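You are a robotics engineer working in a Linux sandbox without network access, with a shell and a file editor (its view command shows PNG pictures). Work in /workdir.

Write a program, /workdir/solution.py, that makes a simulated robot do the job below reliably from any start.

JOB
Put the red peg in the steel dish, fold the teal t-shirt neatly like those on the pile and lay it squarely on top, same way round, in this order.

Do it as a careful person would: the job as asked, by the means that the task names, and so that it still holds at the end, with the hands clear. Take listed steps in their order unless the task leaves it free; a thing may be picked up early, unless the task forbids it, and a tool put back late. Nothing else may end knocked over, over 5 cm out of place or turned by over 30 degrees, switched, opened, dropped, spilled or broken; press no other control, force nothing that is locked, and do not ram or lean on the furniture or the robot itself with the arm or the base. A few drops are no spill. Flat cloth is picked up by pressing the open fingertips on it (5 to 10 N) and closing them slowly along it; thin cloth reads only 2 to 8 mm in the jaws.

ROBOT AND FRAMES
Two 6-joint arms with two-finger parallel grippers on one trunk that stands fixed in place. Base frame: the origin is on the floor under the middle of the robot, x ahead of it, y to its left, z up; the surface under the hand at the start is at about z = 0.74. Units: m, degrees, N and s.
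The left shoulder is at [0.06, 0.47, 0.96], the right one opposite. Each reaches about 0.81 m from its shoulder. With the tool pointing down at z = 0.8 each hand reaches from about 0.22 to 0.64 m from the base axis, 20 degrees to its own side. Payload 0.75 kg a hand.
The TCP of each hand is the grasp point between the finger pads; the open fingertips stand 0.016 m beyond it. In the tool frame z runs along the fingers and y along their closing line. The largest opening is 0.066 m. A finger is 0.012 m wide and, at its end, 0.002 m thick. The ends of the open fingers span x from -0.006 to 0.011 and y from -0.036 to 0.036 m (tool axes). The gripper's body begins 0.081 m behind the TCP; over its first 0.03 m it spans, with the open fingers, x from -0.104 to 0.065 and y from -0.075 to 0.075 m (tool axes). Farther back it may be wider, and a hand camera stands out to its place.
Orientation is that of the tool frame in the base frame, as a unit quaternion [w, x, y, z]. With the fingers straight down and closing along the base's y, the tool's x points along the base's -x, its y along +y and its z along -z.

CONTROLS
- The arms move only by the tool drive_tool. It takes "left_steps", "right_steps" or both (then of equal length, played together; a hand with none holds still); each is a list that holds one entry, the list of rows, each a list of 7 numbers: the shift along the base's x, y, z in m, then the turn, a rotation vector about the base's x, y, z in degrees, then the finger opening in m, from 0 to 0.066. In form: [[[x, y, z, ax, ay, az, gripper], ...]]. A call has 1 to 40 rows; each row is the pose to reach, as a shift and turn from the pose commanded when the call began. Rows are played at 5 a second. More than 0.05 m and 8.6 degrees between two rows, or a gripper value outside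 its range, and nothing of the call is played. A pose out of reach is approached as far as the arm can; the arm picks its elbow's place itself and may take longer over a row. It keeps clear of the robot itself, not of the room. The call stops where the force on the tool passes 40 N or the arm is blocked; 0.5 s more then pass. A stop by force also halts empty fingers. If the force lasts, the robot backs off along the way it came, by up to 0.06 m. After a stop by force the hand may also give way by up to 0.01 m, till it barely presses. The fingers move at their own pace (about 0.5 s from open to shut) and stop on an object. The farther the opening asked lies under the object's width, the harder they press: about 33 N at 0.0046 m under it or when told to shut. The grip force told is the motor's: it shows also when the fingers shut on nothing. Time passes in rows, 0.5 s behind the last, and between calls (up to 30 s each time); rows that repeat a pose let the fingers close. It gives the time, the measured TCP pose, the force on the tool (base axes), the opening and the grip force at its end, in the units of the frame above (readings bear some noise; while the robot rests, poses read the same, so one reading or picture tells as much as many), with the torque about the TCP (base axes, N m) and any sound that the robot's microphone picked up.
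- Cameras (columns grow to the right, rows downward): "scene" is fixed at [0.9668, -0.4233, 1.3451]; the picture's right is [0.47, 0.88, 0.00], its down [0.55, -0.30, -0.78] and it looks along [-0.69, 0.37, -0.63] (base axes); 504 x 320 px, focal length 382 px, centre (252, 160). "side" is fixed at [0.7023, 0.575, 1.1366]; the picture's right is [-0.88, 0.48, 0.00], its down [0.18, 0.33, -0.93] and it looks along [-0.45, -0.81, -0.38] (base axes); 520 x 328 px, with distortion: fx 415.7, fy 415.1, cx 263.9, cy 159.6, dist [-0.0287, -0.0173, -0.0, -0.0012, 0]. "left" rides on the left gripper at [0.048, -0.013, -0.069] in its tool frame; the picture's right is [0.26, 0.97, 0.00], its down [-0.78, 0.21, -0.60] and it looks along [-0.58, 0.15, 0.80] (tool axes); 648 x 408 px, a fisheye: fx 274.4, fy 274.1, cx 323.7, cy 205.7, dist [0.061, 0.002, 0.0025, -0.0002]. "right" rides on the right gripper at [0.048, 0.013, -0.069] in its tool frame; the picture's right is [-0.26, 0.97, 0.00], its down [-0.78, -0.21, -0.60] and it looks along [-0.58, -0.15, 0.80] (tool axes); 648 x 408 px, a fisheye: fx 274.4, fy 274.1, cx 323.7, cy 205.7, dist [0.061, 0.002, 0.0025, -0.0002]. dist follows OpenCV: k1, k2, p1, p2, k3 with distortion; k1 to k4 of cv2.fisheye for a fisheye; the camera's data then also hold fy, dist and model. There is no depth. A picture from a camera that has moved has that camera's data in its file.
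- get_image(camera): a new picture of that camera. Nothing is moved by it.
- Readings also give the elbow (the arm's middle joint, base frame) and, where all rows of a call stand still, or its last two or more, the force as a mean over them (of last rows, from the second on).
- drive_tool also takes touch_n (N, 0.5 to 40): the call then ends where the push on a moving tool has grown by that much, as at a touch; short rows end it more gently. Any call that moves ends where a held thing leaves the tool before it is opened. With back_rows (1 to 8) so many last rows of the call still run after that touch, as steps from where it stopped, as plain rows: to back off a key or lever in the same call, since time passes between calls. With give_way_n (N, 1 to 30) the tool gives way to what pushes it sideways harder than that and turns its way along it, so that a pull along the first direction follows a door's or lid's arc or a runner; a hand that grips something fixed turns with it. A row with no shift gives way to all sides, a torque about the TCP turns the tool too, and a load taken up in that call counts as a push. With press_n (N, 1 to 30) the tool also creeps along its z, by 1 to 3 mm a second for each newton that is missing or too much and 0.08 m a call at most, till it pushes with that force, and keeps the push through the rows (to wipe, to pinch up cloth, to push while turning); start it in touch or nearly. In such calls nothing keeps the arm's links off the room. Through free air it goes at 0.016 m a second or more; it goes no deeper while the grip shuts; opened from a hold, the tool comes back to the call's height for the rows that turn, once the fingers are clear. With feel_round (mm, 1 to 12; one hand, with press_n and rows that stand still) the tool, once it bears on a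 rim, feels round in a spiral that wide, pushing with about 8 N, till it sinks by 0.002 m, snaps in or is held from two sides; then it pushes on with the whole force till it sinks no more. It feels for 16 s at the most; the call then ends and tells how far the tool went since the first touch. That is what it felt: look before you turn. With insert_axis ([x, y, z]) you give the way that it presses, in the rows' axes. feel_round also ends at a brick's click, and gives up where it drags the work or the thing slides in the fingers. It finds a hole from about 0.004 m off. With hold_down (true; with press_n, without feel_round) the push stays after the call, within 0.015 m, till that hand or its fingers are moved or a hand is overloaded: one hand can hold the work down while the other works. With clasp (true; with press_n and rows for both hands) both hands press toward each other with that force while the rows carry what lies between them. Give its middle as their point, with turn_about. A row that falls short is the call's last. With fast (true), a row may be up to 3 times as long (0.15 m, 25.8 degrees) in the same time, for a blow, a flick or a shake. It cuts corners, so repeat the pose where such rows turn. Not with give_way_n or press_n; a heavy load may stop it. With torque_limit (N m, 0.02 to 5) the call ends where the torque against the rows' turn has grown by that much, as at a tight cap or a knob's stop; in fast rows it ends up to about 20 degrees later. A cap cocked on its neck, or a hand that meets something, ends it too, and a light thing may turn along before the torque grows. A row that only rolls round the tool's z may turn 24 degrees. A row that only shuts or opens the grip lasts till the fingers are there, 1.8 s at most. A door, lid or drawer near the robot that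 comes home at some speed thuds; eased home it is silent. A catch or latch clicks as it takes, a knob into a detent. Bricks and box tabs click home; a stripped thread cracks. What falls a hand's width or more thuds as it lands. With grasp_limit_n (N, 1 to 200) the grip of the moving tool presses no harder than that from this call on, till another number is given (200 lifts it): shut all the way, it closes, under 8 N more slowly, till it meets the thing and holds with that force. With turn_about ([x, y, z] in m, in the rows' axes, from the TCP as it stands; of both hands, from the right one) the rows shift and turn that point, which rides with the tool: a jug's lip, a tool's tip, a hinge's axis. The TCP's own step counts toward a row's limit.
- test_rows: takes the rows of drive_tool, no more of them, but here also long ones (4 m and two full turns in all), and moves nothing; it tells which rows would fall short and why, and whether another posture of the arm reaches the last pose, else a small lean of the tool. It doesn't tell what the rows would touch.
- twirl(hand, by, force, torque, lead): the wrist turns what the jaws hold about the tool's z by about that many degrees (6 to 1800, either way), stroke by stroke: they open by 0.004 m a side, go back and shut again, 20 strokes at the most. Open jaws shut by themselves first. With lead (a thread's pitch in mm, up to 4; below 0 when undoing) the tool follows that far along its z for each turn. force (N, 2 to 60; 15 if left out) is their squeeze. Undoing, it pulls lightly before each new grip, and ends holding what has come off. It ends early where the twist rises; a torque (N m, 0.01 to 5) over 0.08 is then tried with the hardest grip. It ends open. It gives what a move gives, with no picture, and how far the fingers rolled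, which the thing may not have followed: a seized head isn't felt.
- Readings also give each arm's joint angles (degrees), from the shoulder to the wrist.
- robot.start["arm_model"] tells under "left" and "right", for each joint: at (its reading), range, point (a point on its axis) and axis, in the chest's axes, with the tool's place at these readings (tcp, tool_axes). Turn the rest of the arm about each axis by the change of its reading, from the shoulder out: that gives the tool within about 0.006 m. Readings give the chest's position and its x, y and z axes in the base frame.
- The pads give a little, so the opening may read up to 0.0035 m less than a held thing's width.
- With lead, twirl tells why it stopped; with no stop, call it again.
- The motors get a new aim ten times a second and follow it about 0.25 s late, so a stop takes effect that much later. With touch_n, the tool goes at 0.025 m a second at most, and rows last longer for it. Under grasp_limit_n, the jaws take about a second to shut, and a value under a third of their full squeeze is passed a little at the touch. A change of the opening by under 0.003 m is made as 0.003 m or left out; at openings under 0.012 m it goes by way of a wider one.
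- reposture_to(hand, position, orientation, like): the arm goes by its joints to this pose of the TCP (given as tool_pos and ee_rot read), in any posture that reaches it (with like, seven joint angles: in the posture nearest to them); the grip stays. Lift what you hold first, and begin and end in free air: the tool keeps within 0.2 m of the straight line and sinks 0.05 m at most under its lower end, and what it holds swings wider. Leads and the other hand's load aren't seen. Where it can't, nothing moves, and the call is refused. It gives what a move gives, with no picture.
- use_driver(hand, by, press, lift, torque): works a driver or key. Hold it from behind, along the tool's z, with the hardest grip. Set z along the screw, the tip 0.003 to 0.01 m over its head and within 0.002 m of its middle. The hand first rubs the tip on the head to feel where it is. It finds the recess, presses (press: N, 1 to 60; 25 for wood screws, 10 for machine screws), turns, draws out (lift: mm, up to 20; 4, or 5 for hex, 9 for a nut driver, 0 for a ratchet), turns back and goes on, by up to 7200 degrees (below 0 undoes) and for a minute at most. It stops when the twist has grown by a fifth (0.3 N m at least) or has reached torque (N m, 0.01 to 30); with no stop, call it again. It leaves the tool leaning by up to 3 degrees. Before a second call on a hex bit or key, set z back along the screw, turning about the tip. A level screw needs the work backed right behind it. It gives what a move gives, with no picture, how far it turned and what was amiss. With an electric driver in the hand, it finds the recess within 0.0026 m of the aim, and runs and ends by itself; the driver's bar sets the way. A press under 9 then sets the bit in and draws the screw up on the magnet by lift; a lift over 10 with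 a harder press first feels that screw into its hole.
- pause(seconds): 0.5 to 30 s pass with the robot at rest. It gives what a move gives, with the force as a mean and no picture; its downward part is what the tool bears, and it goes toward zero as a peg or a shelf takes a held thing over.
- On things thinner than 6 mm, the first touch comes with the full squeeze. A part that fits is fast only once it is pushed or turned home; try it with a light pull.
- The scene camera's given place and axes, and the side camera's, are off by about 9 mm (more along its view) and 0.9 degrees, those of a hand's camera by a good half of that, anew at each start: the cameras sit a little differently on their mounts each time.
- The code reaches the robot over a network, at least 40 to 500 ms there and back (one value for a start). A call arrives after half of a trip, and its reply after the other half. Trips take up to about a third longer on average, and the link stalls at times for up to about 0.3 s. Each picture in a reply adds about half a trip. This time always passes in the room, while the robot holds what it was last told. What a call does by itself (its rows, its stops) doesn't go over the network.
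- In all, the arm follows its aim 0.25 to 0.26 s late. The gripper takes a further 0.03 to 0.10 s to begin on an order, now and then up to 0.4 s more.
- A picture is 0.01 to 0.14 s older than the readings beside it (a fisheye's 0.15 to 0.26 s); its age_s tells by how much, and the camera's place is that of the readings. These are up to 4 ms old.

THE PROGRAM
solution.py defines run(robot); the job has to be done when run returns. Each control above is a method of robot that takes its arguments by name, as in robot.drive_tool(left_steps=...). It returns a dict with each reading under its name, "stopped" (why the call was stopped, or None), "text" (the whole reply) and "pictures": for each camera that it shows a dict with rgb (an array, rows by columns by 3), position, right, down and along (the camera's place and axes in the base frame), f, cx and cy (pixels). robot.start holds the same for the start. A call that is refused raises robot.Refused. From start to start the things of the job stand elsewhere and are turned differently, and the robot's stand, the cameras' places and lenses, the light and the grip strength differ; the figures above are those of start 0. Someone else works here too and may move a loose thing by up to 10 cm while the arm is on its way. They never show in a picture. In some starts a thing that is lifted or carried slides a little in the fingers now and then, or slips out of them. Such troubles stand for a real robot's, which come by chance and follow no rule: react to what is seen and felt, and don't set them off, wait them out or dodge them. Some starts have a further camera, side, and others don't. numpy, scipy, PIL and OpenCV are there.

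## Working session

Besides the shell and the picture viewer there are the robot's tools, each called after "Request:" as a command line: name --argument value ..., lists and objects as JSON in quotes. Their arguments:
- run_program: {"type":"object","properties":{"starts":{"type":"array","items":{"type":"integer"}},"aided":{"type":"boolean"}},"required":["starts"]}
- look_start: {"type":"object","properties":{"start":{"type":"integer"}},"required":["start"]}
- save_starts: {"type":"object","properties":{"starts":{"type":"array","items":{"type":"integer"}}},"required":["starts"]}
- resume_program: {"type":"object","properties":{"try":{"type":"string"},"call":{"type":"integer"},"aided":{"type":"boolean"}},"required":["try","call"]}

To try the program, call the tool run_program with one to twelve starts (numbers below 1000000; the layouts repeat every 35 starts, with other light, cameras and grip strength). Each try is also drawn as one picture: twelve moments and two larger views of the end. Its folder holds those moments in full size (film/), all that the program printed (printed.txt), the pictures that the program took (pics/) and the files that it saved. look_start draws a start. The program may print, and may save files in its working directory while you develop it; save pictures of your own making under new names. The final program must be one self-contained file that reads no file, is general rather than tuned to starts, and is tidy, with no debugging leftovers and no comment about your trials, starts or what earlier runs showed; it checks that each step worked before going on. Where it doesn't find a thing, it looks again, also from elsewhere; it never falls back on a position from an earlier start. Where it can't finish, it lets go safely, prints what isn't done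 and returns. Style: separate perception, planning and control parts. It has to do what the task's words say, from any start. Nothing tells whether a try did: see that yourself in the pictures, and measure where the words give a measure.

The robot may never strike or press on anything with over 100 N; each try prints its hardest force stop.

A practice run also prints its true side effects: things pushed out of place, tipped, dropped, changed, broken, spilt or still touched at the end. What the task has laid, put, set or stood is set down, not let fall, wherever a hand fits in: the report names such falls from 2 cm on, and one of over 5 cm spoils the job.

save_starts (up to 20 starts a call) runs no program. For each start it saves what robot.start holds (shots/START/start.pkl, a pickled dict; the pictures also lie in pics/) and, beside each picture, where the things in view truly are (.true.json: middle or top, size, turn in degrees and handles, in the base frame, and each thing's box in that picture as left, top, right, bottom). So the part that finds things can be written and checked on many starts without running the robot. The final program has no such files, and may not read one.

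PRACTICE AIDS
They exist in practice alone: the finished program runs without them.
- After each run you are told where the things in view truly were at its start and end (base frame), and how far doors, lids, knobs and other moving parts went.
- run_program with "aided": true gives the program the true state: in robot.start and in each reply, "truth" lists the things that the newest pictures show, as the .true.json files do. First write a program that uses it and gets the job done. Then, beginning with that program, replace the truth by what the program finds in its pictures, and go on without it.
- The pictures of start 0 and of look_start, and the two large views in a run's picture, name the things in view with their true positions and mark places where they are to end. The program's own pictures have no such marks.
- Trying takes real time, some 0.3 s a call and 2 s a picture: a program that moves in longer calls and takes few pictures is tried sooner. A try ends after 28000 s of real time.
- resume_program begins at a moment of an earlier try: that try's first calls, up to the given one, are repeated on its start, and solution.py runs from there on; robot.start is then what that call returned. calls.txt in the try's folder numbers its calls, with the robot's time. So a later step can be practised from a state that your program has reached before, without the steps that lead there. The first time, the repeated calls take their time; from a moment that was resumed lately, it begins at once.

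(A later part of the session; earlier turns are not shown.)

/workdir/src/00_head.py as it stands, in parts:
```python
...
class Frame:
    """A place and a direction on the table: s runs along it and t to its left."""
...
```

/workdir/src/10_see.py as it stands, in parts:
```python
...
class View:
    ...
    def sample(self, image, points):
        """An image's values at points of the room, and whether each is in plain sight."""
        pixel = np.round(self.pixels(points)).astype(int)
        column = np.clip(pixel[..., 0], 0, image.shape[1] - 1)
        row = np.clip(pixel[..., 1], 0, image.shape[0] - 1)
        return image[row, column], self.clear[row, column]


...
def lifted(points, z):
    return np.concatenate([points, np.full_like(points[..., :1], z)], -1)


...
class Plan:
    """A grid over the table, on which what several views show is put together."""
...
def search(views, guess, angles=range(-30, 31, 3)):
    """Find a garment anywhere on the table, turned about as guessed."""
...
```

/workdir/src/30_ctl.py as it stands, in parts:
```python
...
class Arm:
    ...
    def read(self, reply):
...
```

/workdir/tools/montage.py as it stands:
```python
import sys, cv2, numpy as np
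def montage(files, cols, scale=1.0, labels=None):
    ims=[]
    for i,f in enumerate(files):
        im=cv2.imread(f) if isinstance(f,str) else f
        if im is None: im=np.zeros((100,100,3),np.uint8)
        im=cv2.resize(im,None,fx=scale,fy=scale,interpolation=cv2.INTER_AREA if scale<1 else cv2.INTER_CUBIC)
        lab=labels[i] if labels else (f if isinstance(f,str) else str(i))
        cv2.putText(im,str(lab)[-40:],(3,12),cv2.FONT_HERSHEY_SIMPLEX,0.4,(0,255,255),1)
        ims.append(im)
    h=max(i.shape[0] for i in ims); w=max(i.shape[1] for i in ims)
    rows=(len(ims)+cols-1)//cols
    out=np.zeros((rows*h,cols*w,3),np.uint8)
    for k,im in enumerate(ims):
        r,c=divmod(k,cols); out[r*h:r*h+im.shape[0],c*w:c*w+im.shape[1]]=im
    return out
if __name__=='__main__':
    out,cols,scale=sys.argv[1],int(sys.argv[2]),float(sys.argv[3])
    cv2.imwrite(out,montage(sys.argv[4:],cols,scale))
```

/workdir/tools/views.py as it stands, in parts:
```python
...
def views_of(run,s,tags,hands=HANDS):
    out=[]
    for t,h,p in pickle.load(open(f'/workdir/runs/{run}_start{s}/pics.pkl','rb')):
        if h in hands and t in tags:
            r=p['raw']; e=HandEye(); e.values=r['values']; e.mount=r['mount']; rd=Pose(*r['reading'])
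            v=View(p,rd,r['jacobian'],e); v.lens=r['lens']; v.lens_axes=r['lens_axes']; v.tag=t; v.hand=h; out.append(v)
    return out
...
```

```bash
cd /workdir; cat dev/dbg.py; cat dev/starts.py | head -20; cat tools/result.py tools/views.py tools/strip.py tools/hand.py; ls runs | tail -30
```

```text
import pickle,time
LOG=open('log.txt','w')
def log(*a): print(*a,file=LOG,flush=True)
BODY=np.array([[x,y,z] for x,yy in((-0.104,0.04),(-0.03,0.075),(0.065,0.075)) for y in(-yy,yy) for z in(-0.081,-0.111)])
PICS=[]; TAG=['']
def tag(t): TAG[0]=t; log('==',t)
def truth(r,name):
    for t in r.get('truth',[]):
        if t['name']==name: return t
_cf=Arm.command_for
def cf(s,pose):
    c=_cf(s,pose); q=s.aim_joints; e=np.linalg.norm(s.chain.forward(q)[0]+s.eye.error(s.aim_jacobian)[:3]-pose.tcp)
    if not hasattr(s,'n'): s.n=0
    s.n+=(e>0.006 or abs(q[5])>168)
    if s.n>12: return c
    if e>0.006 or q[1]>67.5 or q[2]<12: log('  UNREACHABLE',s.hand,np.round(pose.tcp,3),round(e,3),q.round())
    if abs(q[4])<15: log('  WRIST',s.hand,np.round(pose.tcp,3),q.round())
    if abs(q[5])>168: log('  ROLL',s.hand,np.round(pose.tcp,3),q.round())
    B=pose.tcp+BODY@pose.axes.T
    if ((B[:,0]<0.162)&(B[:,2]<0.905)).any(): log('  PLATE',s.hand,np.round(pose.tcp,3))
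    if B[:,2].min()<0.755: log('  TABLE',s.hand,np.round(pose.tcp,3))
    return c
Arm.command_for=cf
JL=[]; ROWS={}; _rf=Arm.rows_for
def rf(s,poses):
    r=_rf(s,poses); ROWS[s.hand].append(r); return r
Arm.rows_for=rf
_mv=Rig.move; NCALL=[0]
def mv(s,paths,**kw):
    pre={h:tuple(s[h].reading) for h in paths}
    for h in paths: ROWS[h]=[]
    ok=_mv(s,paths,**kw); r=s.reply
    for h in paths:
        a=s[h]; log(f"t={r['clock']:.1f} {h} tip {np.round(a.tip,3)} err {np.round((a.pose.tcp-a.aim.tcp)*1000)} dR {np.round(turn_between(a.aim.axes,a.pose.axes),1)} F {a.force} w {r[h+'_width']}")
    for h in paths: JL.append((h,kw.get('press_n',0),ok,s[h].joints,s[h].aim_joints,s[h].lag.copy(),s[h].jacobian[2],pre[h],ROWS[h]))
    ex=[l for l in r['text'].split('\n') if l and not l.startswith(('clock','left_','right_','chest','left joints','right joints','stops so far'))and 'stops so far' not in l]
    if ex or not ok: log('  !!',ok,r['stopped'],ex)
    return ok
Rig.move=mv
_vw=Rig.view
def vw(s,hand,reply=None):
    v=_vw(s,hand,reply); PICS.append((TAG[0],hand,v if TAG[0]=='cal' else pack(v))); sh=truth(s.shown,'teal t-shirt')
    if sh and str(sh)!=getattr(s,'lastsh',''): s.lastsh=str(sh); log('  truth',{k:x for k,x in sh.items() if k not in('name','corners','box')})
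    return v
Rig.view=vw
def scene(rig):
    r=rig.robot.get_image(camera='scene')
    if 'pictures' in r: PICS.append((TAG[0],'scene',r['pictures']['scene']))
def pack(v):
    if isinstance(v,dict): return v
    p=v.pose; A=v.lens_axes@p.axes.T
    return dict(rgb=v.rgb,position=v.cast(np.zeros(3))[0],right=A[0],down=A[1],along=A[2],f=v.focal[0],fy=v.focal[1],cx=v.centre[0],cy=v.centre[1],dist=v.distortion,model='fisheye',clear=np.packbits(v.clear),
            raw=dict(reading=tuple(v.reading),jacobian=v.jacobian,lens=v.lens,lens_axes=v.lens_axes,values=v.eye.values,mount=v.eye.mount))
def dump():
    P=pickle.Pickler(open('pics.pkl','wb')); P.fast=True; P.dump([(t,h,pack(v)) for t,h,v in PICS]); del P; pickle.dump(JL,open('joints.pkl','wb'))
def show(g,q=None): log('  SHIRT',g.frame.origin.round(3),round(g.frame.angle,1),{k:np.round(v,3).tolist() for k,v in g.folds.items()},'q',q and round(q,2))
def which(robot):
    return min(STARTS,key=lambda k:np.abs(np.array(STARTS[k])-robot.start['left_tool_pos']).sum())
_run=run
def run(robot):
    import traceback
    try: main(robot)
    except Exception:
        log(traceback.format_exc()); print('EXC',traceback.format_exc().split('\n')[-2])
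    finally: dump()
def report(j):
    f=lambda F:F and (F.origin.round(3).tolist(),round(F.angle))
    log('  THINGS peg',f(j.peg),'dish',f(j.dish),'pile',j.pile and (f(j.pile.shirt.middle),np.round([j.pile.shirt.width,j.pile.shirt.folded_length,j.pile.top],3)))
def main(robot):
    V.update(VAR.get(which(robot),{})); log(V); _run(robot)
STARTS={0: [0.3469, 0.0693, 0.9928], 1: [0.3468, 0.0726, 1.0203], 2: [0.3503, 0.0504, 0.9745], 3: [0.2788, 0.0801, 1.054], 4: [0.3472, 0.0653, 0.9766], 5: [0.3195, 0.1537, 1.0236], 6: [0.2854, 0.0528, 1.0471], 7: [0.3387, 0.1024, 0.9903], 8: [0.3422, 0.0919, 1.0206], 9: [0.2789, 0.0816, 1.0642], 10: [0.3334, 0.1193, 1.0125], 11: [0.3466, 0.0721, 0.9772], 12: [0.3401, 0.1005, 1.0434], 13: [0.284, 0.0589, 1.0501], 14: [0.3474, 0.0699, 1.0056], 15: [0.3358, 0.1119, 1.0131], 16: [0.2803, 0.0748, 1.0675], 17: [0.285, 0.0529, 1.0643], 18: [0.2782, 0.0835, 1.0711], 19: [0.2838, 0.0586, 1.0581], 20: [0.3393, 0.1035, 1.0387], 21: [0.3369, 0.1095, 1.0278], 22: [0.3305, 0.1272, 1.0102], 23: [0.3305, 0.1269, 1.0238], 24: [0.3465, 0.0721, 0.986], 25: [0.3277, 0.1355, 1.0549], 26: [0.278, 0.0834, 1.0532], 27: [0.2805, 0.0725, 1.0671], 28: [0.3379, 0.1042, 0.9874], 29: [0.3492, 0.059, 1.0226], 30: [0.3807, 0.1737, 0.9888], 31: [0.3465, 0.0744, 1.0371], 32: [0.2766, 0.0873, 1.0732], 33: [0.3433, 0.0883, 1.0069], 34: [0.3507, 0.0489, 1.032]}
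import sys,pickle,re; sys.path.insert(0,'tools')
from geo import *; from montage import montage
from strip import fuse
# result.py run starts cols scale tag [pilefile]: top view in the top plate's true frame (from END lines or viz/piles.txt)
run,starts,cols,scale,tag=sys.argv[1],sys.argv[2].split(','),int(sys.argv[3]),float(sys.argv[4]),sys.argv[5]
ims=[];labs=[]
for s in starts:
    A=pickle.load(open(f'runs/{run}_start{s}/pics.pkl','rb')); L=open(f'runs/{run}_start{s}/log.txt').read().split('\n')
    E={(d:=eval(l[6:]))['name']:d for l in L if l.startswith('  END')}
    if 'folded orange t-shirt' in E: o=E['folded orange t-shirt']; c=np.array(o['centre'][:2]); a=np.radians(o['yaw']+90)
    else:
        m=[re.search(r'pile \(\(\[(.*?)\], (\S+)\)',l) for l in L if 'THINGS' in l][-1]; c=np.array(eval(m[1])); a=np.radians(float(m[2]))
    S,T=np.meshgrid(np.arange(.16,-.16,-.001),np.arange(.15,-.15,-.001),indexing='ij')
    P=np.stack([c[0]+S*np.cos(a)-T*np.sin(a),c[1]+S*np.sin(a)+T*np.cos(a),np.full_like(S,0.815)],-1)
    ps=[p for tg,k,p in A if tg==tag and k!='scene']
    if not ps: continue
    im=fuse(ps[-1:],P); im=np.clip(im*(150/np.percentile(im[80:240,80:220,1],60)),0,255).astype(np.uint8)
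    for tt in(-0.0945,0.0945): im[46:275:3,int((.15-tt)*1000)]=(0,0,255)
    for ss in(-0.1145,0.1145): im[int((.16-ss)*1000),55:245:3]=(0,0,255)
    ims.append(im); labs.append(s+' '+re.sub(r"[{}' ]|0(?=\.)",'',L[0]))
cv2.imwrite('viz/m1.png',montage(ims,cols,scale,labs))
import pickle,glob,json,numpy as np
exec(''.join(open(f).read() for f in sorted(glob.glob('/workdir/src/[0-3]*.py'))))
def views_of(run,s,tags,hands=HANDS):
    out=[]
    for t,h,p in pickle.load(open(f'/workdir/runs/{run}_start{s}/pics.pkl','rb')):
        if h in hands and t in tags:
            r=p['raw']; e=HandEye(); e.values=r['values']; e.mount=r['mount']; rd=Pose(*r['reading'])
            v=View(p,rd,r['jacobian'],e); v.lens=r['lens']; v.lens_axes=r['lens_axes']; v.tag=t; v.hand=h; out.append(v)
    return out
def things(s):
    T={}
    for f in glob.glob(f'/workdir/shots/{int(s)%35}/pics/*.true.json'):
        for t in json.load(open(f))['things']: T[t['name']]=t
    return T
import sys,pickle,re; sys.path.insert(0,'tools')
from geo import *; from montage import montage
# strip.py run starts cols scale s0,s1,t,z tag...  top view in the shirt's own frame (last SHIRT line of that tag)
def fuse(ps,P):
    best=np.zeros(P.shape[:2]); out=np.zeros((*P.shape[:2],3),np.uint8)
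    for p in ps:
        uv=project(p,P).astype(np.float32); clear=np.unpackbits(p['clear'])[:408*648].reshape(408,648)
        d=P-p['position']; w=cv2.remap(clear,uv[...,0],uv[...,1],cv2.INTER_NEAREST)*abs(d[...,2])/np.linalg.norm(d,axis=-1)**2
        im=cv2.remap(p['rgb'],uv[...,0],uv[...,1],cv2.INTER_CUBIC); m=w>best; out[m]=im[m]; best[m]=w[m]
    return out[:,:,::-1].copy()
def frame(run,s,tag):
    L=open(f'runs/{run}_start{s}/log.txt').read().split('\n'); i=L.index('== '+tag)
    l=next(x for x in L[i:] if 'SHIRT' in x); m=re.match(r'\s*SHIRT \[(.*?)\] (\S+) (\{.*\})',l)
    return np.array(m[1].split(),float),np.radians(float(m[2])),eval(m[3])
if __name__=='__main__':
    run,starts,cols,scale=sys.argv[1],sys.argv[2].split(','),int(sys.argv[3]),float(sys.argv[4]); s0,s1,t,z=map(float,sys.argv[5].split(','))
    ims=[];labs=[]
    for s in starts:
        A=pickle.load(open(f'runs/{run}_start{s}/pics.pkl','rb'))
        for tag in sys.argv[6:]:
            try: o,a,f=frame(run,s,tag)
            except Exception: ims.append(np.zeros((len(np.arange(s1,s0,-.001)),len(np.arange(t,-t,-.001)),3),np.uint8)); labs.append(s); continue
            mid=np.mean([f['left'],f['right']]) if 'left' in f and 'right' in f else 0
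            S,T=np.meshgrid(np.arange(s1,s0,-.001),np.arange(t,-t,-.001)+mid,indexing='ij')
            P=np.stack([o[0]+S*np.cos(a)-T*np.sin(a),o[1]+S*np.sin(a)+T*np.cos(a),np.full_like(S,z)],-1)
            im=fuse([p for tg,c,p in A if tg==tag and c!='scene'],P)
            for tt in(-0.0945,0,0.0945): im[::4,int((t-tt)*1000)]=(0,0,255)
            ims.append(im); labs.append(f'{s} {tag}')
    cv2.imwrite('viz/m1.png',montage(ims,cols,scale,labs))
import sys,pickle; sys.path.insert(0,'tools')
from geo import *; from montage import montage
# hand.py run starts cols size tag:cam:i:r ... : view of the hand camera, level, aimed at a point just under the fingertips
run,starts,cols,size=sys.argv[1],sys.argv[2].split(','),int(sys.argv[3]),int(sys.argv[4]); ims=[];labs=[]
for s in starts:
    A=pickle.load(open(f'runs/{run}_start{s}/pics.pkl','rb'))
    for spec in sys.argv[5:]:
        t,cam,i,r=spec.split(':'); L=[p for tag,k,p in A if tag==t and k==cam]
        if not L: ims.append(np.zeros((size,size,3),np.uint8)); labs.append(''); continue
        im=L[int(i)]['rgb'][:,:,::-1]; r=int(r); cx=324+(8 if cam=='left' else -8); y0=max(0,min(408-2*r,235-r))
        ims.append(cv2.resize(im[y0:y0+2*r,cx-r:cx+r],(size,size),interpolation=cv2.INTER_CUBIC)); labs.append(f'{s} {t} {cam[0]}')
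cv2.imwrite('viz/m1.png',montage(ims,cols,1.0,labs))
020_start4
020_start5
020_start6
020_start7
020_start8
020_start9
021_start0
021_start1
021_start10
021_start11
021_start2
021_start3
021_start4
021_start5
021_start6
021_start7
021_start8
021_start9
022_start0
022_start1
022_start10
022_start11
022_start2
022_start3
022_start4
022_start5
022_start6
022_start7
022_start8
022_start9
```

```bash
cd /workdir; python3 tools/result.py 022 0,1,2,3,4,5,6,7,8,9,10,11 4 1.25 "on pile"; cp viz/m1.png viz/a.png; python3 tools/strip.py 022 0,3,4,5,8,9 6 0.72 0.18,0.48,0.13,0.762 half turned bundle; cp viz/m1.png viz/b.png
```

```text
(no output)
```

View /workdir/viz/a.png

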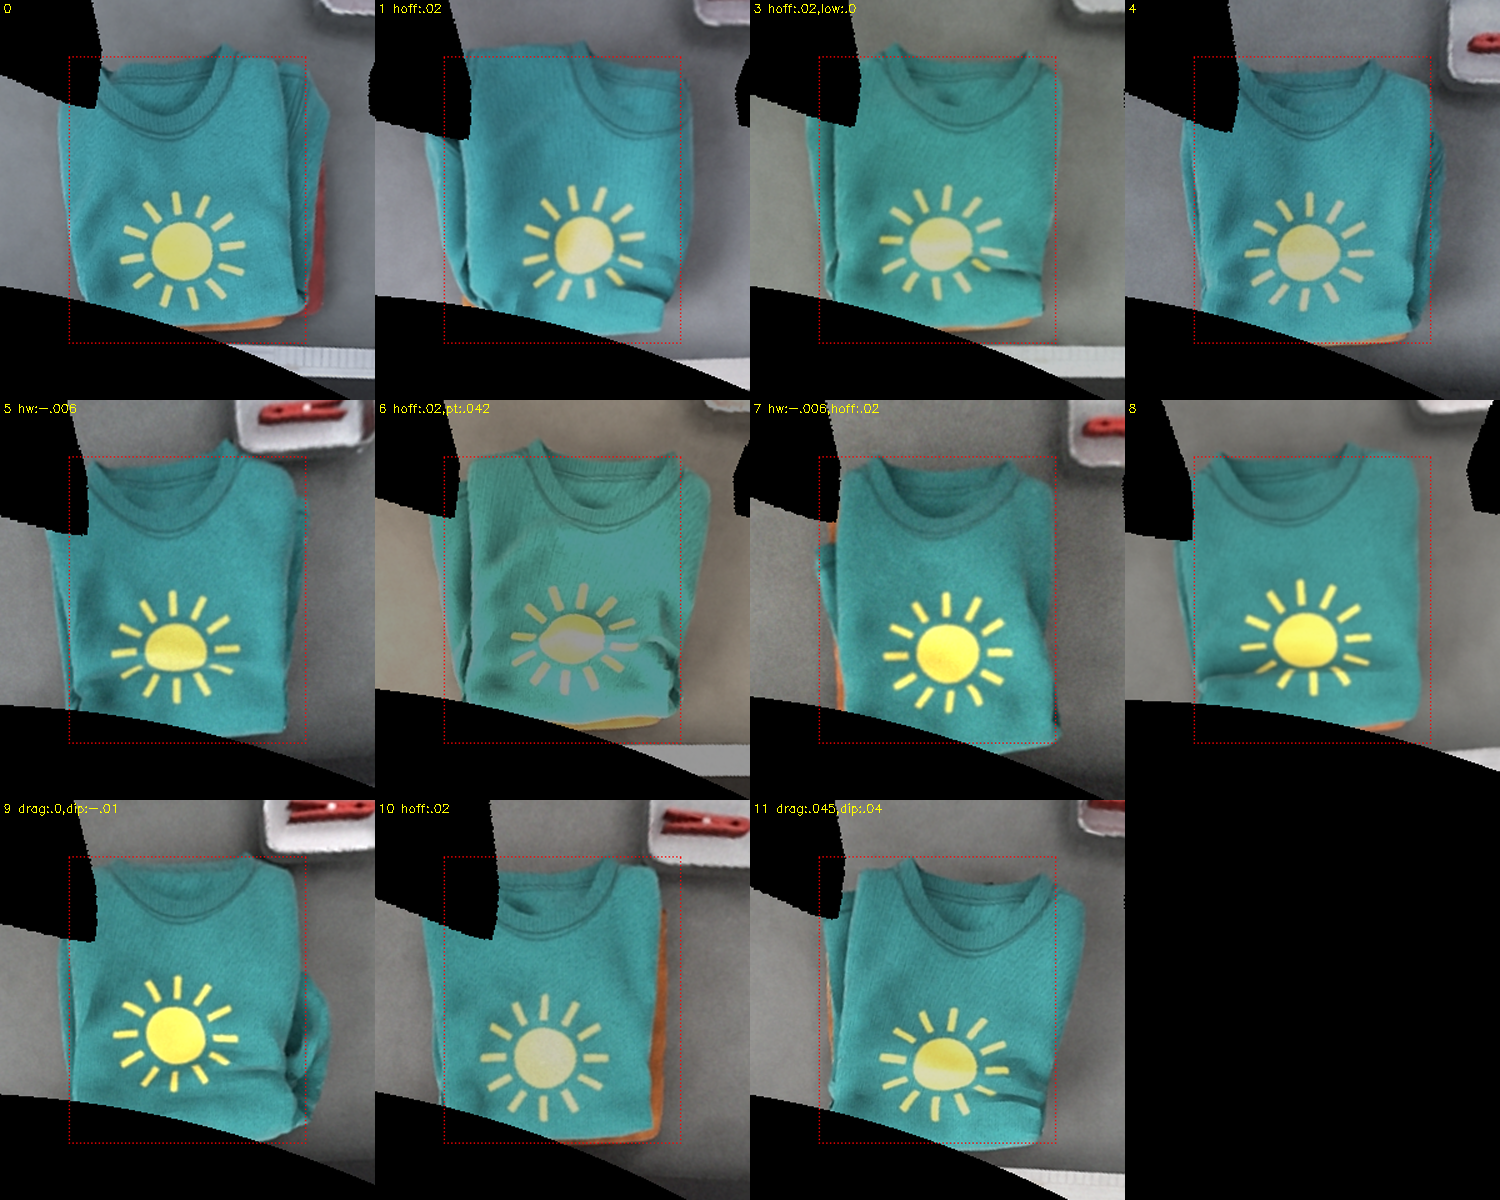

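View /workdir/viz/b.png

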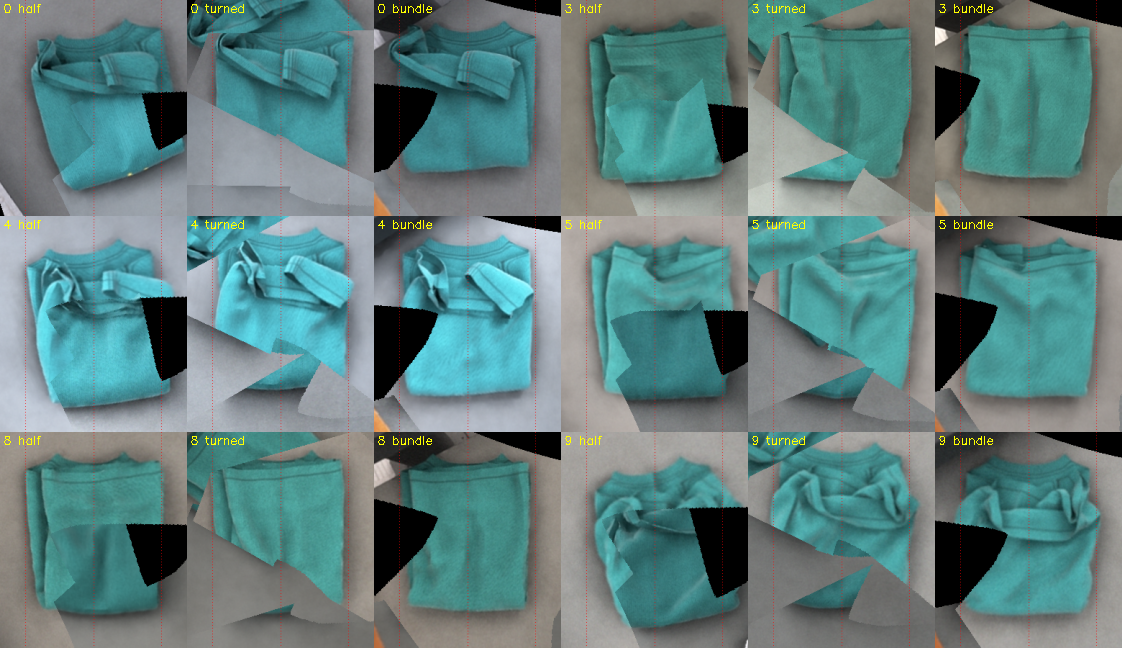

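```bash
cd /workdir; cat > tools/raw.py <<'E'
import sys,pickle; sys.path.insert(0,'tools')
from geo import *; from montage import montage
# raw.py run starts cols scale tag:cam[:i] ...
run,starts,cols,scale=sys.argv[1],sys.argv[2].split(','),int(sys.argv[3]),float(sys.argv[4]); ims=[];labs=[]
for s in starts:
    A=pickle.load(open(f'runs/{run}_start{s}/pics.pkl','rb'))
    for spec in sys.argv[5:]:
        t,cam,*i=spec.split(':'); L=[p for tag,k,p in A if tag==t and k==cam]; i=int(i[0]) if i else -1
        if not L or i>=len(L): ims.append(np.zeros((408,648,3),np.uint8)); labs.append(''); continue
        ims.append(cv2.resize(L[i]['rgb'][:,:,::-1],(648,408))); labs.append(f'{s} {t} {cam[0]}')
cv2.imwrite('viz/m1.png',montage(ims,cols,scale,labs))
E
python3 tools/raw.py 022 5,7,11 4 0.6 over:right laying:right laying:left laying:scene
```

```text
(no output)
```

View /workdir/viz/m1.png

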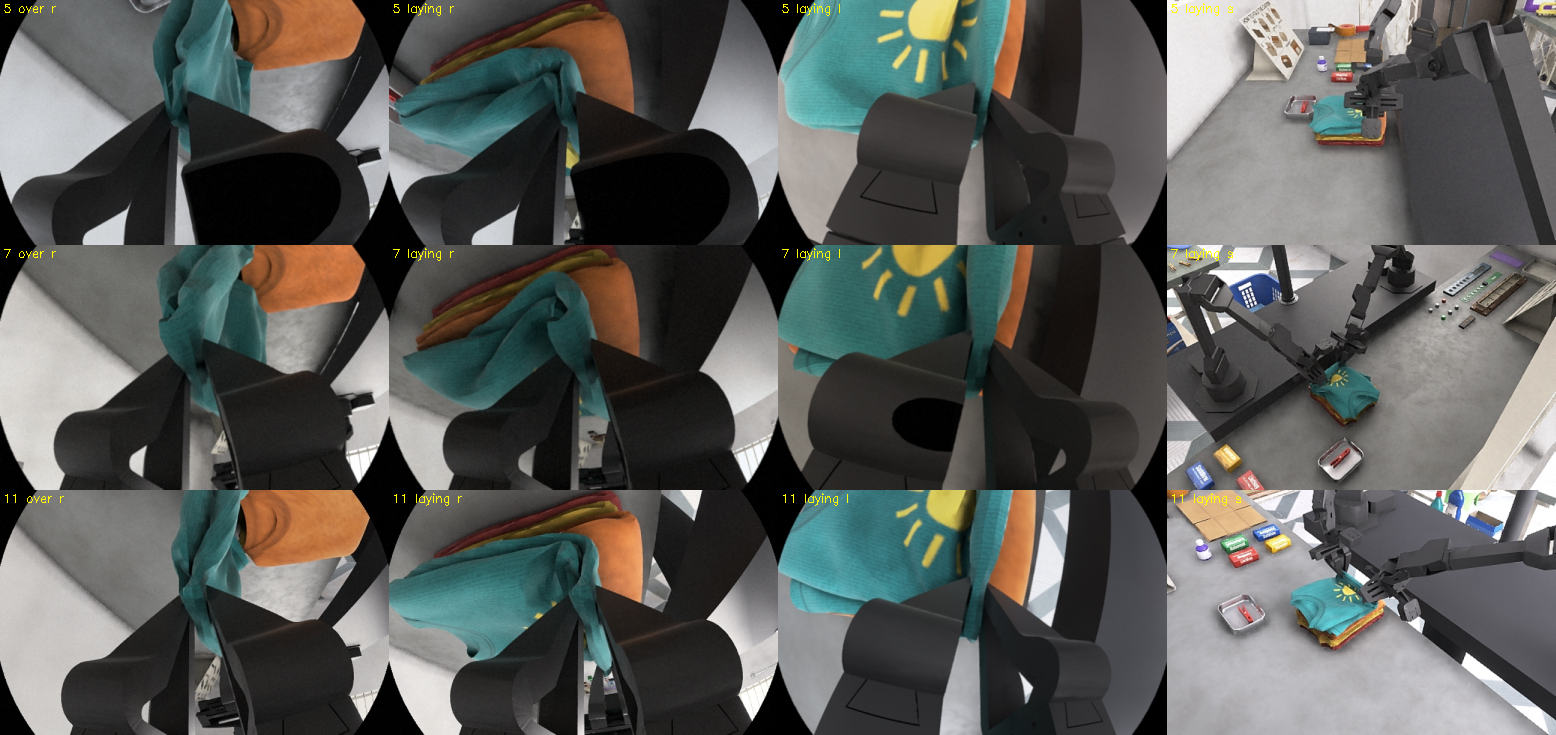

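```bash
cd /workdir; cat > tools/laytest.py <<'E'
import sys,re; sys.path.insert(0,'tools')
from views import *
from montage import montage
def log(*a): pass
run=sys.argv[1]; ims=[];labs=[]
for s in sys.argv[2].split(','):
    L=open(f'runs/{run}_start{s}/log.txt').read().split('\n')
    if '== laying' not in L: continue
    i=L.index('== laying'); m=[re.search(r'pile \(\(\[(.*?)\], (\S+)\), array\((.*)\)\)',l) for l in L[:i] if 'THINGS' in l][-1]
    goal=Frame(eval(m[1]),float(m[2])); w,l,top=eval(m[3])
    V=views_of(run,s,('laying','on pile'))
    plan=Plan(goal,(-0.15,0.15),(-0.15,0.15),0.001)
    for v in [x for x in V if x.tag=='laying'][-2:]+V[-1:]:
        rgb,seen=v.sample(v.rgb,lifted(plan.points,top+0.008)); im=(rgb*seen[...,None])[::-1,::-1,::-1].astype(np.uint8).copy()
        im=np.clip(im*1.3,0,255).astype(np.uint8)
        for t in(-w/2,w/2): im[::3,int(150-t*1000)]=(0,0,255)
        for t in(-l/2,l/2): im[int(150-t*1000),::3]=(0,0,255)
        ims.append(im); labs.append(f'{s} {v.tag} {v.hand}')
cv2.imwrite('viz/m1.png',montage(ims,6,0.85,labs))
E
python3 tools/laytest.py 022 0,3,4,5,6,7,8,9,10,11
```

```text
(no output)
```

View /workdir/viz/m1.png

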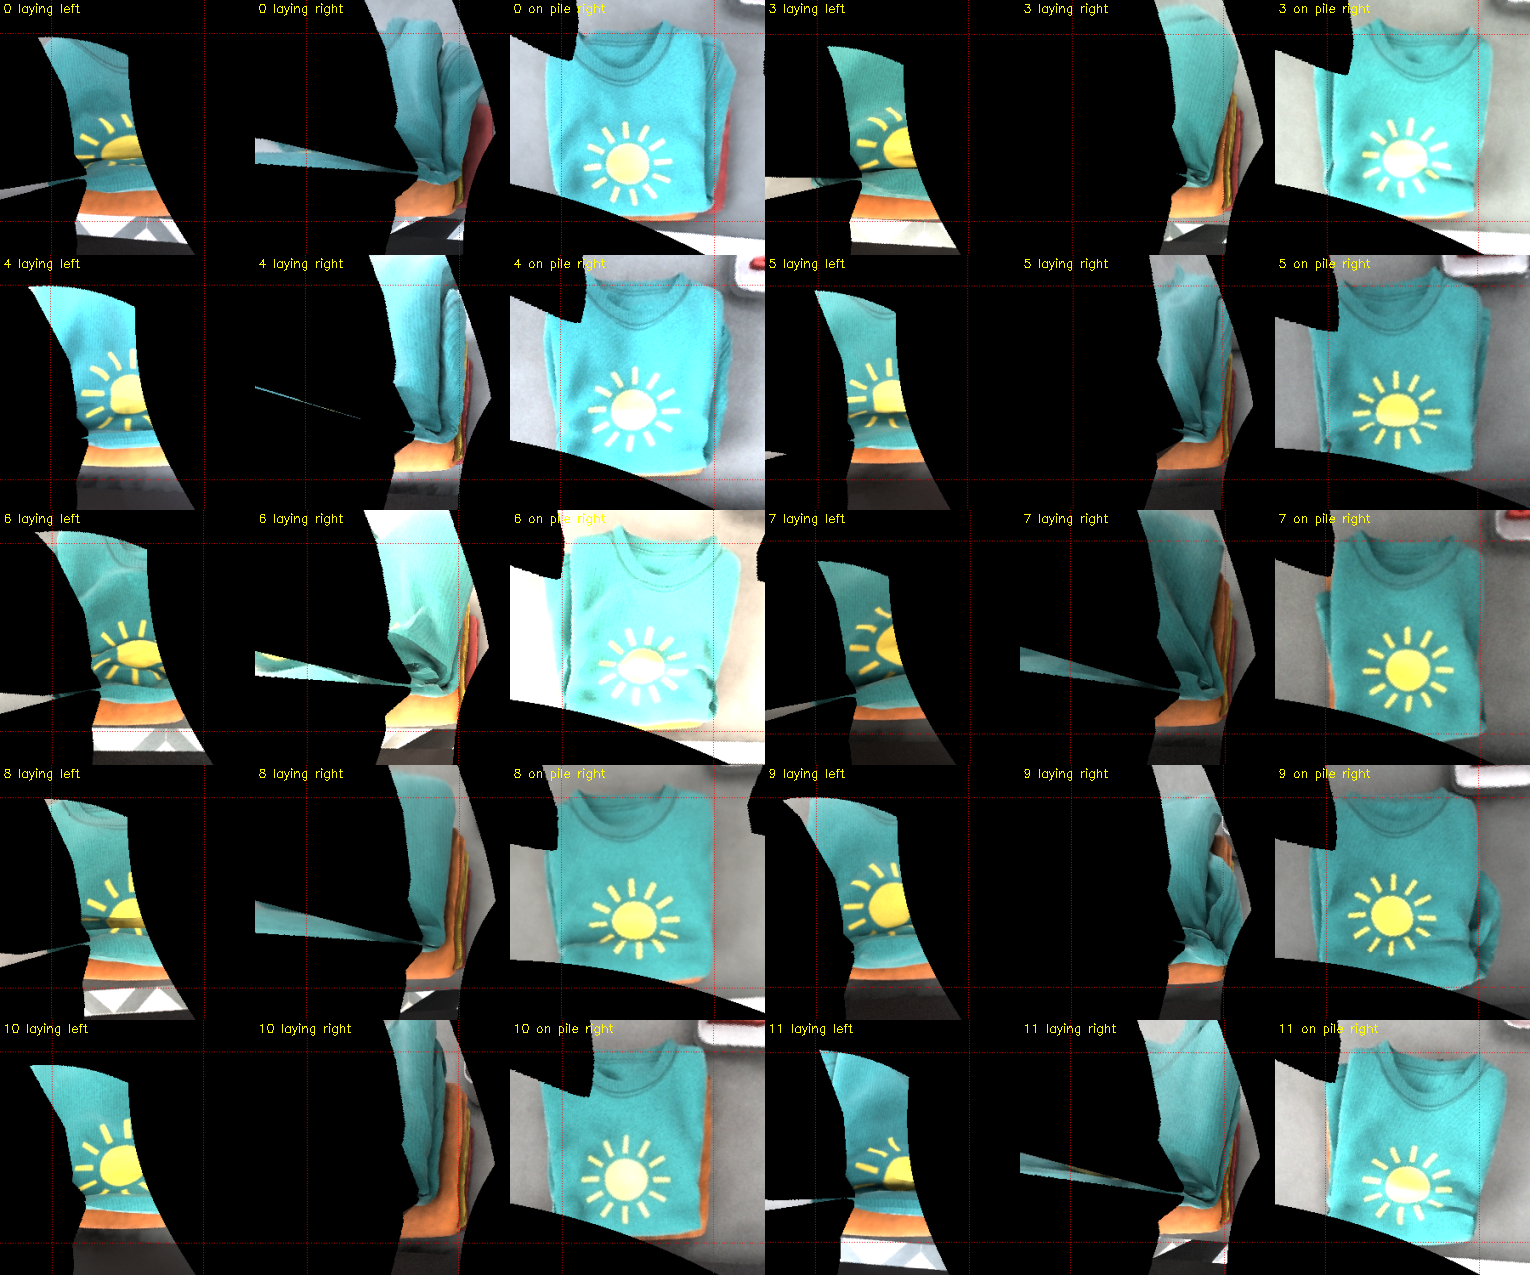

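```bash
cd /workdir; for s in 0 3 4 8 9; do echo "--- $s"; awk '/^== half$/{c++} c==1' runs/022_start$s/log.txt | grep -v truth | cut -c1-150 | tail -n +4 | head -24; done
```

```text
--- 0
== half hover
t=172.4 left tip [ 0.325 -0.054  0.801] err [1. 4. 1.] dR [ 0.8 -0.2 -0.1] F [-7.  18.   3.1] w 0.066
t=172.4 right tip [ 0.425 -0.13   0.791] err [-5. -0. -9.] dR [-0.9  0.5 -0.2] F [19.1 13.1 -5.2] w 0.066
  local left [ 4. -2.] 1.0
  local right [5. 4.] 1.0
t=175.7 left tip [ 0.327 -0.059  0.774] err [-0.  1. -1.] dR [ 0.1  0.2 -0.1] F [-7.8 17.6  3.6] w 0.0379
t=175.7 right tip [ 0.436 -0.123  0.777] err [1. 3. 2.] dR [ 0.4 -1.   0.2] F [-13.5  -8.5   4. ] w 0.0379
t=176.8 left tip [ 0.328 -0.06   0.764] err [1. 0. 1.] dR [-0.2  0.  -0. ] F [-3.5  9.8  4.6] w 0.0379
t=176.8 right tip [ 0.436 -0.123  0.766] err [1. 3. 2.] dR [ 0.5 -0.5  0.3] F [-1.8  0.   4. ] w 0.0379
t=178.2 left tip [ 0.33  -0.058  0.751] err [ 2.  2. -0.] dR [ 0.3 -0.3  0.2] F [-4.   9.9  6.1] w 0.0379
t=178.2 right tip [ 0.435 -0.125  0.753] err [0. 0. 1.] dR [ 0.2 -0.1 -0.1] F [5.2 3.5 4.1] w 0.0379
t=181.8 left tip [ 0.338 -0.044  0.745] err [ 12. -13.  -6.] dR [-2.  -1.5 -1.4] F [  1.3 -12.1  11. ] w 0.0034
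t=181.8 right tip [ 0.443 -0.115  0.744] err [-2.  1. -6.] dR [-0.1 -0.2 -0.8] F [-16.1 -12.9  13.4] w 0.0038
== half pinch
t=186.0 left tip [ 0.317 -0.055  0.9  ] err [ 0. -1. -0.] dR [1.1 0.6 0.3] F [ 3.8 -7.  -6.5] w 0.0031
t=186.0 right tip [ 0.444 -0.131  0.897] err [ 3. -1. -3.] dR [-1.3  0.7  0.1] F [-5.1  0.1 -9.5] w 0.0034
t=188.4 left tip [ 0.276 -0.126  1.013] err [ 4. -5. 10.] dR [-0.7 -0.8  0.3] F [-4.1 21.  -6. ] w 0.0031
t=188.4 right tip [ 0.398 -0.199  0.999] err [ 2. -2. -3.] dR [-0.9  0.3  0.2] F [18.7 12.7  5.1] w 0.0034
== half lifted
  SHIRT [ 0.193 -0.334] 55.0 {'left': [0.09, 0.115], 'right': [-0.073, -0.072]} q 1.0
t=195.0 left tip [0.322 0.012 0.76 ] err [-5.  9. -9.] dR [0.5 1.4 0.9] F [ 3. -4.  5.] w 0.0029
t=195.0 right tip [ 0.439 -0.08   0.771] err [-8.  1.  1.] dR [0.7 0.6 0.2] F [15.2 15.3 -3.5] w 0.0034
t=197.6 left tip [0.345 0.026 0.828] err [ 0. -1. -3.] dR [ 0.   0.5 -0.4] F [-1.4  1.  -8. ] w 0.0161
t=197.6 right tip [ 0.468 -0.06   0.829] err [ 4. -3. -1.] dR [-0.5 -0.8 -0.5] F [-8.1 -6.7 -6.2] w 0.0163
--- 3
== half hover
t=141.3 left tip [ 0.33  -0.056  0.8  ] err [ 1.  3. -0.] dR [0.8 0.1 0.4] F [-8.6 22.   3.4] w 0.0659
t=141.3 right tip [ 0.431 -0.126  0.791] err [-5. -0. -9.] dR [-1.1  0.3 -0.6] F [18.9 12.1 -5.3] w 0.0659
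  local left [ 6. -3.] 1.0
  local right [3. 1.] 1.0
t=143.4 left tip [ 0.337 -0.06   0.775] err [ 2.  2. -0.] dR [ 0.5 -0.1  0.2] F [-9.8 21.3  5.6] w 0.0381
t=143.4 right tip [ 0.438 -0.119  0.777] err [-1.  5.  2.] dR [ 0.6 -0.9  0.1] F [-15.7 -10.1   4.3] w 0.0381
t=144.3 left tip [ 0.338 -0.063  0.766] err [ 3. -1.  2.] dR [-0.2 -0.3  0.1] F [-1.2 -1.1  5.1] w 0.0381
t=144.3 right tip [ 0.44  -0.122  0.765] err [1. 2. 1.] dR [ 0.2 -0.5  0.4] F [-5.2 -3.8  4. ] w 0.0381
t=145.4 left tip [ 0.337 -0.062  0.753] err [2. 0. 2.] dR [-0.3 -0.2  0. ] F [ 1.8 -3.3  5.9] w 0.0381
t=145.4 right tip [ 0.439 -0.124  0.752] err [0. 0. 0.] dR [-0.1 -0.   0.3] F [-5.2 -4.1  6.3] w 0.0381
t=148.7 left tip [ 0.34  -0.047  0.753] err [  7. -14.   2.] dR [-2.4 -1.4 -1.3] F [  3.9 -22.   12.2] w 0.0044
t=148.7 right tip [ 0.447 -0.114  0.746] err [-1.  2. -4.] dR [-0.3  0.  -0.3] F [-16.4 -11.   13.3] w 0.0037
== half pinch
t=151.7 left tip [ 0.325 -0.057  0.895] err [ 1. -0. -5.] dR [ 1.1  1.3 -0. ] F [ 4.3 -0.9 -9.1] w 0.0044
t=151.7 right tip [ 0.447 -0.13   0.897] err [ 2. -0. -3.] dR [-1.3  1.   0.3] F [-4.9  0.4 -8.5] w 0.0033
t=153.8 left tip [ 0.286 -0.126  0.997] err [ 3. -1. -5.] dR [ 1.3 -0.6  0.5] F [  9.9 -29.9   4.5] w 0.0041
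t=153.8 right tip [ 0.405 -0.2    0.999] err [ 2. -2. -3.] dR [-0.4  0.3  0.2] F [16.3 13.6  5.1] w 0.0033
== half lifted
  SHIRT [ 0.248 -0.333] 58.7 {'left': [0.074, 0.066], 'right': [-0.086, -0.106]} q 1.0
t=159.1 left tip [ 0.4   -0.005  0.776] err [-8.  6.  7.] dR [-1.2  0.9 -0.2] F [ 3.3 -4.4  6.1] w 0.0041
t=159.1 right tip [ 0.519 -0.081  0.772] err [-10.   3.   3.] dR [0.7 0.7 0.1] F [8.8 7.2 1.3] w 0.0033
t=161.4 left tip [0.421 0.013 0.829] err [-3. -2. -1.] dR [-0.7  1.   0.3] F [-1.8  0.4 -8. ] w 0.0163
t=161.4 right tip [ 0.55  -0.062  0.842] err [ 5. -4. 10.] dR [ 0.  -1.2 -0.3] F [-13.8  -9.7  -2.7] w 0.0155
--- 4
== half hover
t=139.5 left tip [ 0.335 -0.055  0.801] err [ 1. -1.  0.] dR [ 0.5  0.4 -0.2] F [-7.  21.6  2.3] w 0.066
t=139.5 right tip [ 0.434 -0.122  0.796] err [-4. -3. -4.] dR [-0.8  0.3 -0.3] F [14.6  8.4 -2.1] w 0.066
  local left [11.  2.] 1.0
  local right [5. 1.] 1.0
t=141.5 left tip [ 0.351 -0.049  0.778] err [5. 3. 3.] dR [ 0.1 -0.3  0.5] F [-3.2  8.7  4.9] w 0.0379
t=141.5 right tip [ 0.448 -0.118  0.776] err [ 5. -1.  0.] dR [ 0.5 -0.8 -0.2] F [-14.8 -10.3   4.6] w 0.0379
t=142.3 left tip [ 0.351 -0.051  0.768] err [5. 1. 5.] dR [-0.6 -0.4  0.4] F [ 2.1 -3.1  4.7] w 0.0379
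t=142.3 right tip [ 0.445 -0.117  0.764] err [3. 1. 1.] dR [ 0.3 -0.4 -0.1] F [-8.1 -6.1  4.2] w 0.0379
t=143.5 left tip [ 0.345 -0.05   0.747] err [-1.  2. -4.] dR [0.6 0.1 0.1] F [-6.4 16.1  5.3] w 0.0379
t=143.5 right tip [ 0.444 -0.116  0.753] err [1. 1. 2.] dR [ 0.5 -0.1 -0.3] F [-0.2 -0.6  4. ] w 0.0379
t=146.8 left tip [ 0.335 -0.049  0.745] err [ -7. -26.  -5.] dR [-2.7 -0.8 -2.8] F [ -3.6 -22.6  11.1] w 0.0026
t=146.8 right tip [ 0.447 -0.103  0.747] err [-5.  6. -3.] dR [-0.4  0.   0.2] F [-16.6 -12.4  12.8] w 0.0034
== half pinch
t=149.6 left tip [ 0.33  -0.046  0.89 ] err [ -5.  -0. -10.] dR [ 1.5  1.  -0.5] F [ 3.4 -2.6 -7.6] w 0.0024
t=149.6 right tip [ 0.449 -0.119  0.901] err [-1.  4.  1.] dR [-1.3  1.1  0.8] F [-4.6  0.3 -8.3] w 0.0034
t=151.8 left tip [ 0.295 -0.12   0.998] err [ 3. -5. -5.] dR [ 0.4 -0.6  0.3] F [ 1.7 -1.8 -1. ] w 0.0024
t=151.8 right tip [ 0.408 -0.191  0.998] err [ 1. -1. -4.] dR [-0.2 -0.   0.2] F [18.4 12.   5.7] w 0.0034
== half lifted
  SHIRT [ 0.247 -0.319] 56.7 {'left': [0.073, 0.079], 'right': [-0.083, -0.103]} q 1.0
t=156.7 left tip [0.39  0.001 0.772] err [-7.  9.  2.] dR [-0.3  1.5  0.1] F [ 2.  -4.3  5.1] w 0.0024
t=156.7 right tip [ 0.499 -0.083  0.766] err [-12.   1.  -3.] dR [0.2 1.2 0. ] F [21.1 15.6 -6.4] w 0.0034
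t=158.9 left tip [0.413 0.016 0.83 ] err [-0. -1. -1.] dR [-0.2  0.8  0.1] F [-0.4 -1.4 -8.6] w 0.0163
t=158.9 right tip [ 0.537 -0.06   0.855] err [ 8. -2. 23.] dR [ 0.6 -2.2 -0.2] F [-23.9 -17.5  -0.4] w 0.0163
--- 8
== half hover
t=132.4 left tip [ 0.329 -0.056  0.801] err [0. 4. 1.] dR [0.9 0.  0. ] F [-5.4 14.2  3.1] w 0.066
t=132.4 right tip [ 0.422 -0.129  0.794] err [-5. -1. -6.] dR [-0.6  0.4 -0.8] F [17.8 10.7 -5.9] w 0.066
  local left [ 9. -3.] 1.0
  local right [11.  7.] 1.0
t=133.6 left tip [ 0.338 -0.058  0.774] err [ 1.  4. -1.] dR [ 0.7 -0.1  0.2] F [-9.1 22.5  5.1] w 0.0381
t=133.6 right tip [ 0.435 -0.122  0.777] err [-2. -1.  2.] dR [-0.4 -0.6  0.6] F [-16.5 -11.5   3.1] w 0.0381
t=134.4 left tip [ 0.34  -0.061  0.764] err [2. 1. 1.] dR [-0.1 -0.4  0.5] F [-1.2  2.4  4.8] w 0.0381
t=134.4 right tip [ 0.439 -0.118  0.764] err [1. 3. 0.] dR [ 0.3 -0.9  0.3] F [-15.6 -11.5   4. ] w 0.0381
t=135.4 left tip [ 0.338 -0.061  0.752] err [1. 1. 1.] dR [-0.1  0.2  0.3] F [-1.4  1.5  4.4] w 0.0381
t=135.4 right tip [ 0.439 -0.117  0.754] err [1. 3. 3.] dR [ 0.7 -0.5 -0. ] F [-4.8 -3.5  4.7] w 0.0381
t=138.6 left tip [ 0.344 -0.049  0.748] err [  9. -16.  -2.] dR [-2.6 -1.3 -1.6] F [  3.1 -19.   11.6] w 0.0039
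t=138.6 right tip [ 0.446 -0.107  0.748] err [-2.  4. -3.] dR [ 0.3 -0.1 -0.4] F [-16.9 -12.1  14.1] w 0.0045
== half pinch
t=141.3 left tip [ 0.325 -0.059  0.896] err [-2. -3. -4.] dR [ 0.9  1.  -0.1] F [ 0.2  3.6 -9.7] w 0.0039
t=141.3 right tip [ 0.446 -0.124  0.898] err [ 2.  1. -2.] dR [-0.9  1.  -0.2] F [-4.5 -1.5 -8.4] w 0.0045
t=143.3 left tip [ 0.284 -0.125  0.994] err [ 2. -2. -8.] dR [ 1.4 -0.2  0.2] F [ 10.5 -37.3   6.4] w 0.0039
t=143.3 right tip [ 0.401 -0.192  0.998] err [ 3.  0. -4.] dR [-0.1 -0.1  0.1] F [18.3 11.9  3.8] w 0.0045
== half lifted
  SHIRT [ 0.231 -0.332] 57.2 {'left': [0.077, 0.101], 'right': [-0.077, -0.081]} q 1.0
t=147.6 left tip [0.358 0.001 0.778] err [-6.  7.  8.] dR [-1.1 -0.   0.7] F [ 2.6 -6.1  5.5] w 0.0039
t=147.6 right tip [ 0.468 -0.079  0.775] err [-9.  1.  6.] dR [0.8 0.9 0.3] F [4.6 5.3 3.9] w 0.0045
t=149.8 left tip [0.378 0.019 0.831] err [-2.  0.  0.] dR [-0.5  0.9 -0.1] F [-2.7  3.2 -9.3] w 0.0159
t=149.8 right tip [ 0.498 -0.056  0.835] err [ 4. -2.  4.] dR [-0.8 -0.5 -0. ] F [-14.1 -11.7  -4.5] w 0.0165
--- 9
== half hover
t=152.8 left tip [ 0.336 -0.059  0.8  ] err [2. 3. 0.] dR [ 0.8 -0.1  0.2] F [-7.5 20.5  2.4] w 0.0659
t=152.8 right tip [ 0.444 -0.131  0.791] err [-5. -2. -9.] dR [-1.1  0.5 -1. ] F [10.   5.5 -2.2] w 0.0659
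  local left [7. 0.] 1.0
  local right [1. 1.] 1.0
t=154.6 left tip [ 0.343 -0.059  0.775] err [2. 3. 0.] dR [ 0.3 -0.1  0.1] F [-8.5 19.4  4.2] w 0.0381
t=154.6 right tip [ 0.444 -0.128  0.772] err [-5. -0. -3.] dR [-0.1  0.1  0.3] F [-7.6 -5.9  5.4] w 0.0381
t=155.4 left tip [ 0.344 -0.06   0.764] err [3. 2. 1.] dR [-0.  -0.2  0.4] F [-2.5  9.8  4.2] w 0.0381
t=155.4 right tip [ 0.444 -0.129  0.761] err [-5. -1. -3.] dR [-0.3  0.4  0.5] F [-14.7  -8.    4.4] w 0.0381
t=156.6 left tip [ 0.342 -0.062  0.753] err [ 1. -0.  1.] dR [-0.5 -0.1  0.4] F [ 0.7 -0.7  5.1] w 0.0381
t=156.6 right tip [ 0.449 -0.128  0.75 ] err [-1.  0. -1.] dR [ 0.1 -0.   0.2] F [-4.9 -1.7  4. ] w 0.0381
t=159.9 left tip [ 0.331 -0.055  0.742] err [ -7. -22.  -8.] dR [-3.3 -0.5 -2.3] F [ -1.1 -25.1   9.2] w 0.0038
t=159.9 right tip [ 0.464 -0.108  0.744] err [ 6. 10. -6.] dR [ 1.  -1.4 -0.4] F [-15.  -10.6  12.8] w 0.0035
== half pinch
t=162.6 left tip [ 0.326 -0.059  0.891] err [-5. -3. -9.] dR [ 0.7  1.1 -0.1] F [ 2.1 -2.4 -7.3] w 0.0013
t=162.6 right tip [ 0.468 -0.13   0.897] err [10.  2. -3.] dR [-0.5 -1.  -0.4] F [ 0.8  2.4 -7. ] w 0.0035
t=164.7 left tip [ 0.293 -0.129  1.002] err [ 3. -4. -0.] dR [ 0.  -0.4  0.2] F [-3.8 14.8 -4.8] w 0.0013
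t=164.7 right tip [ 0.421 -0.201  0.996] err [ 5.  1. -5.] dR [-0.4  0.2  0.1] F [18.7 11.   5. ] w 0.0035
== half lifted
  SHIRT [ 0.242 -0.323] 57.9 {'left': [0.07, 0.06], 'right': [-0.098, -0.111]} q 0.98
t=169.5 left tip [ 0.388 -0.004  0.767] err [-7.  7. -3.] dR [-0.   1.2 -0.1] F [ 1.9 -2.9  5.4] w 0.0013
t=169.5 right tip [ 0.51  -0.091  0.764] err [-9. -2. -5.] dR [0.1 1.  0.4] F [21.  12.8 -6.9] w 0.0035
t=171.7 left tip [0.411 0.013 0.83 ] err [ 0. -1. -1.] dR [-0.2  0.6  0.1] F [-0.4 -0.6 -7.8] w 0.0163
t=171.7 right tip [ 0.542 -0.065  0.844] err [ 5. -1. 13.] dR [ 0.5 -1.7 -0.1] F [-6.9 -4.7 -4.1] w 0.0163
```

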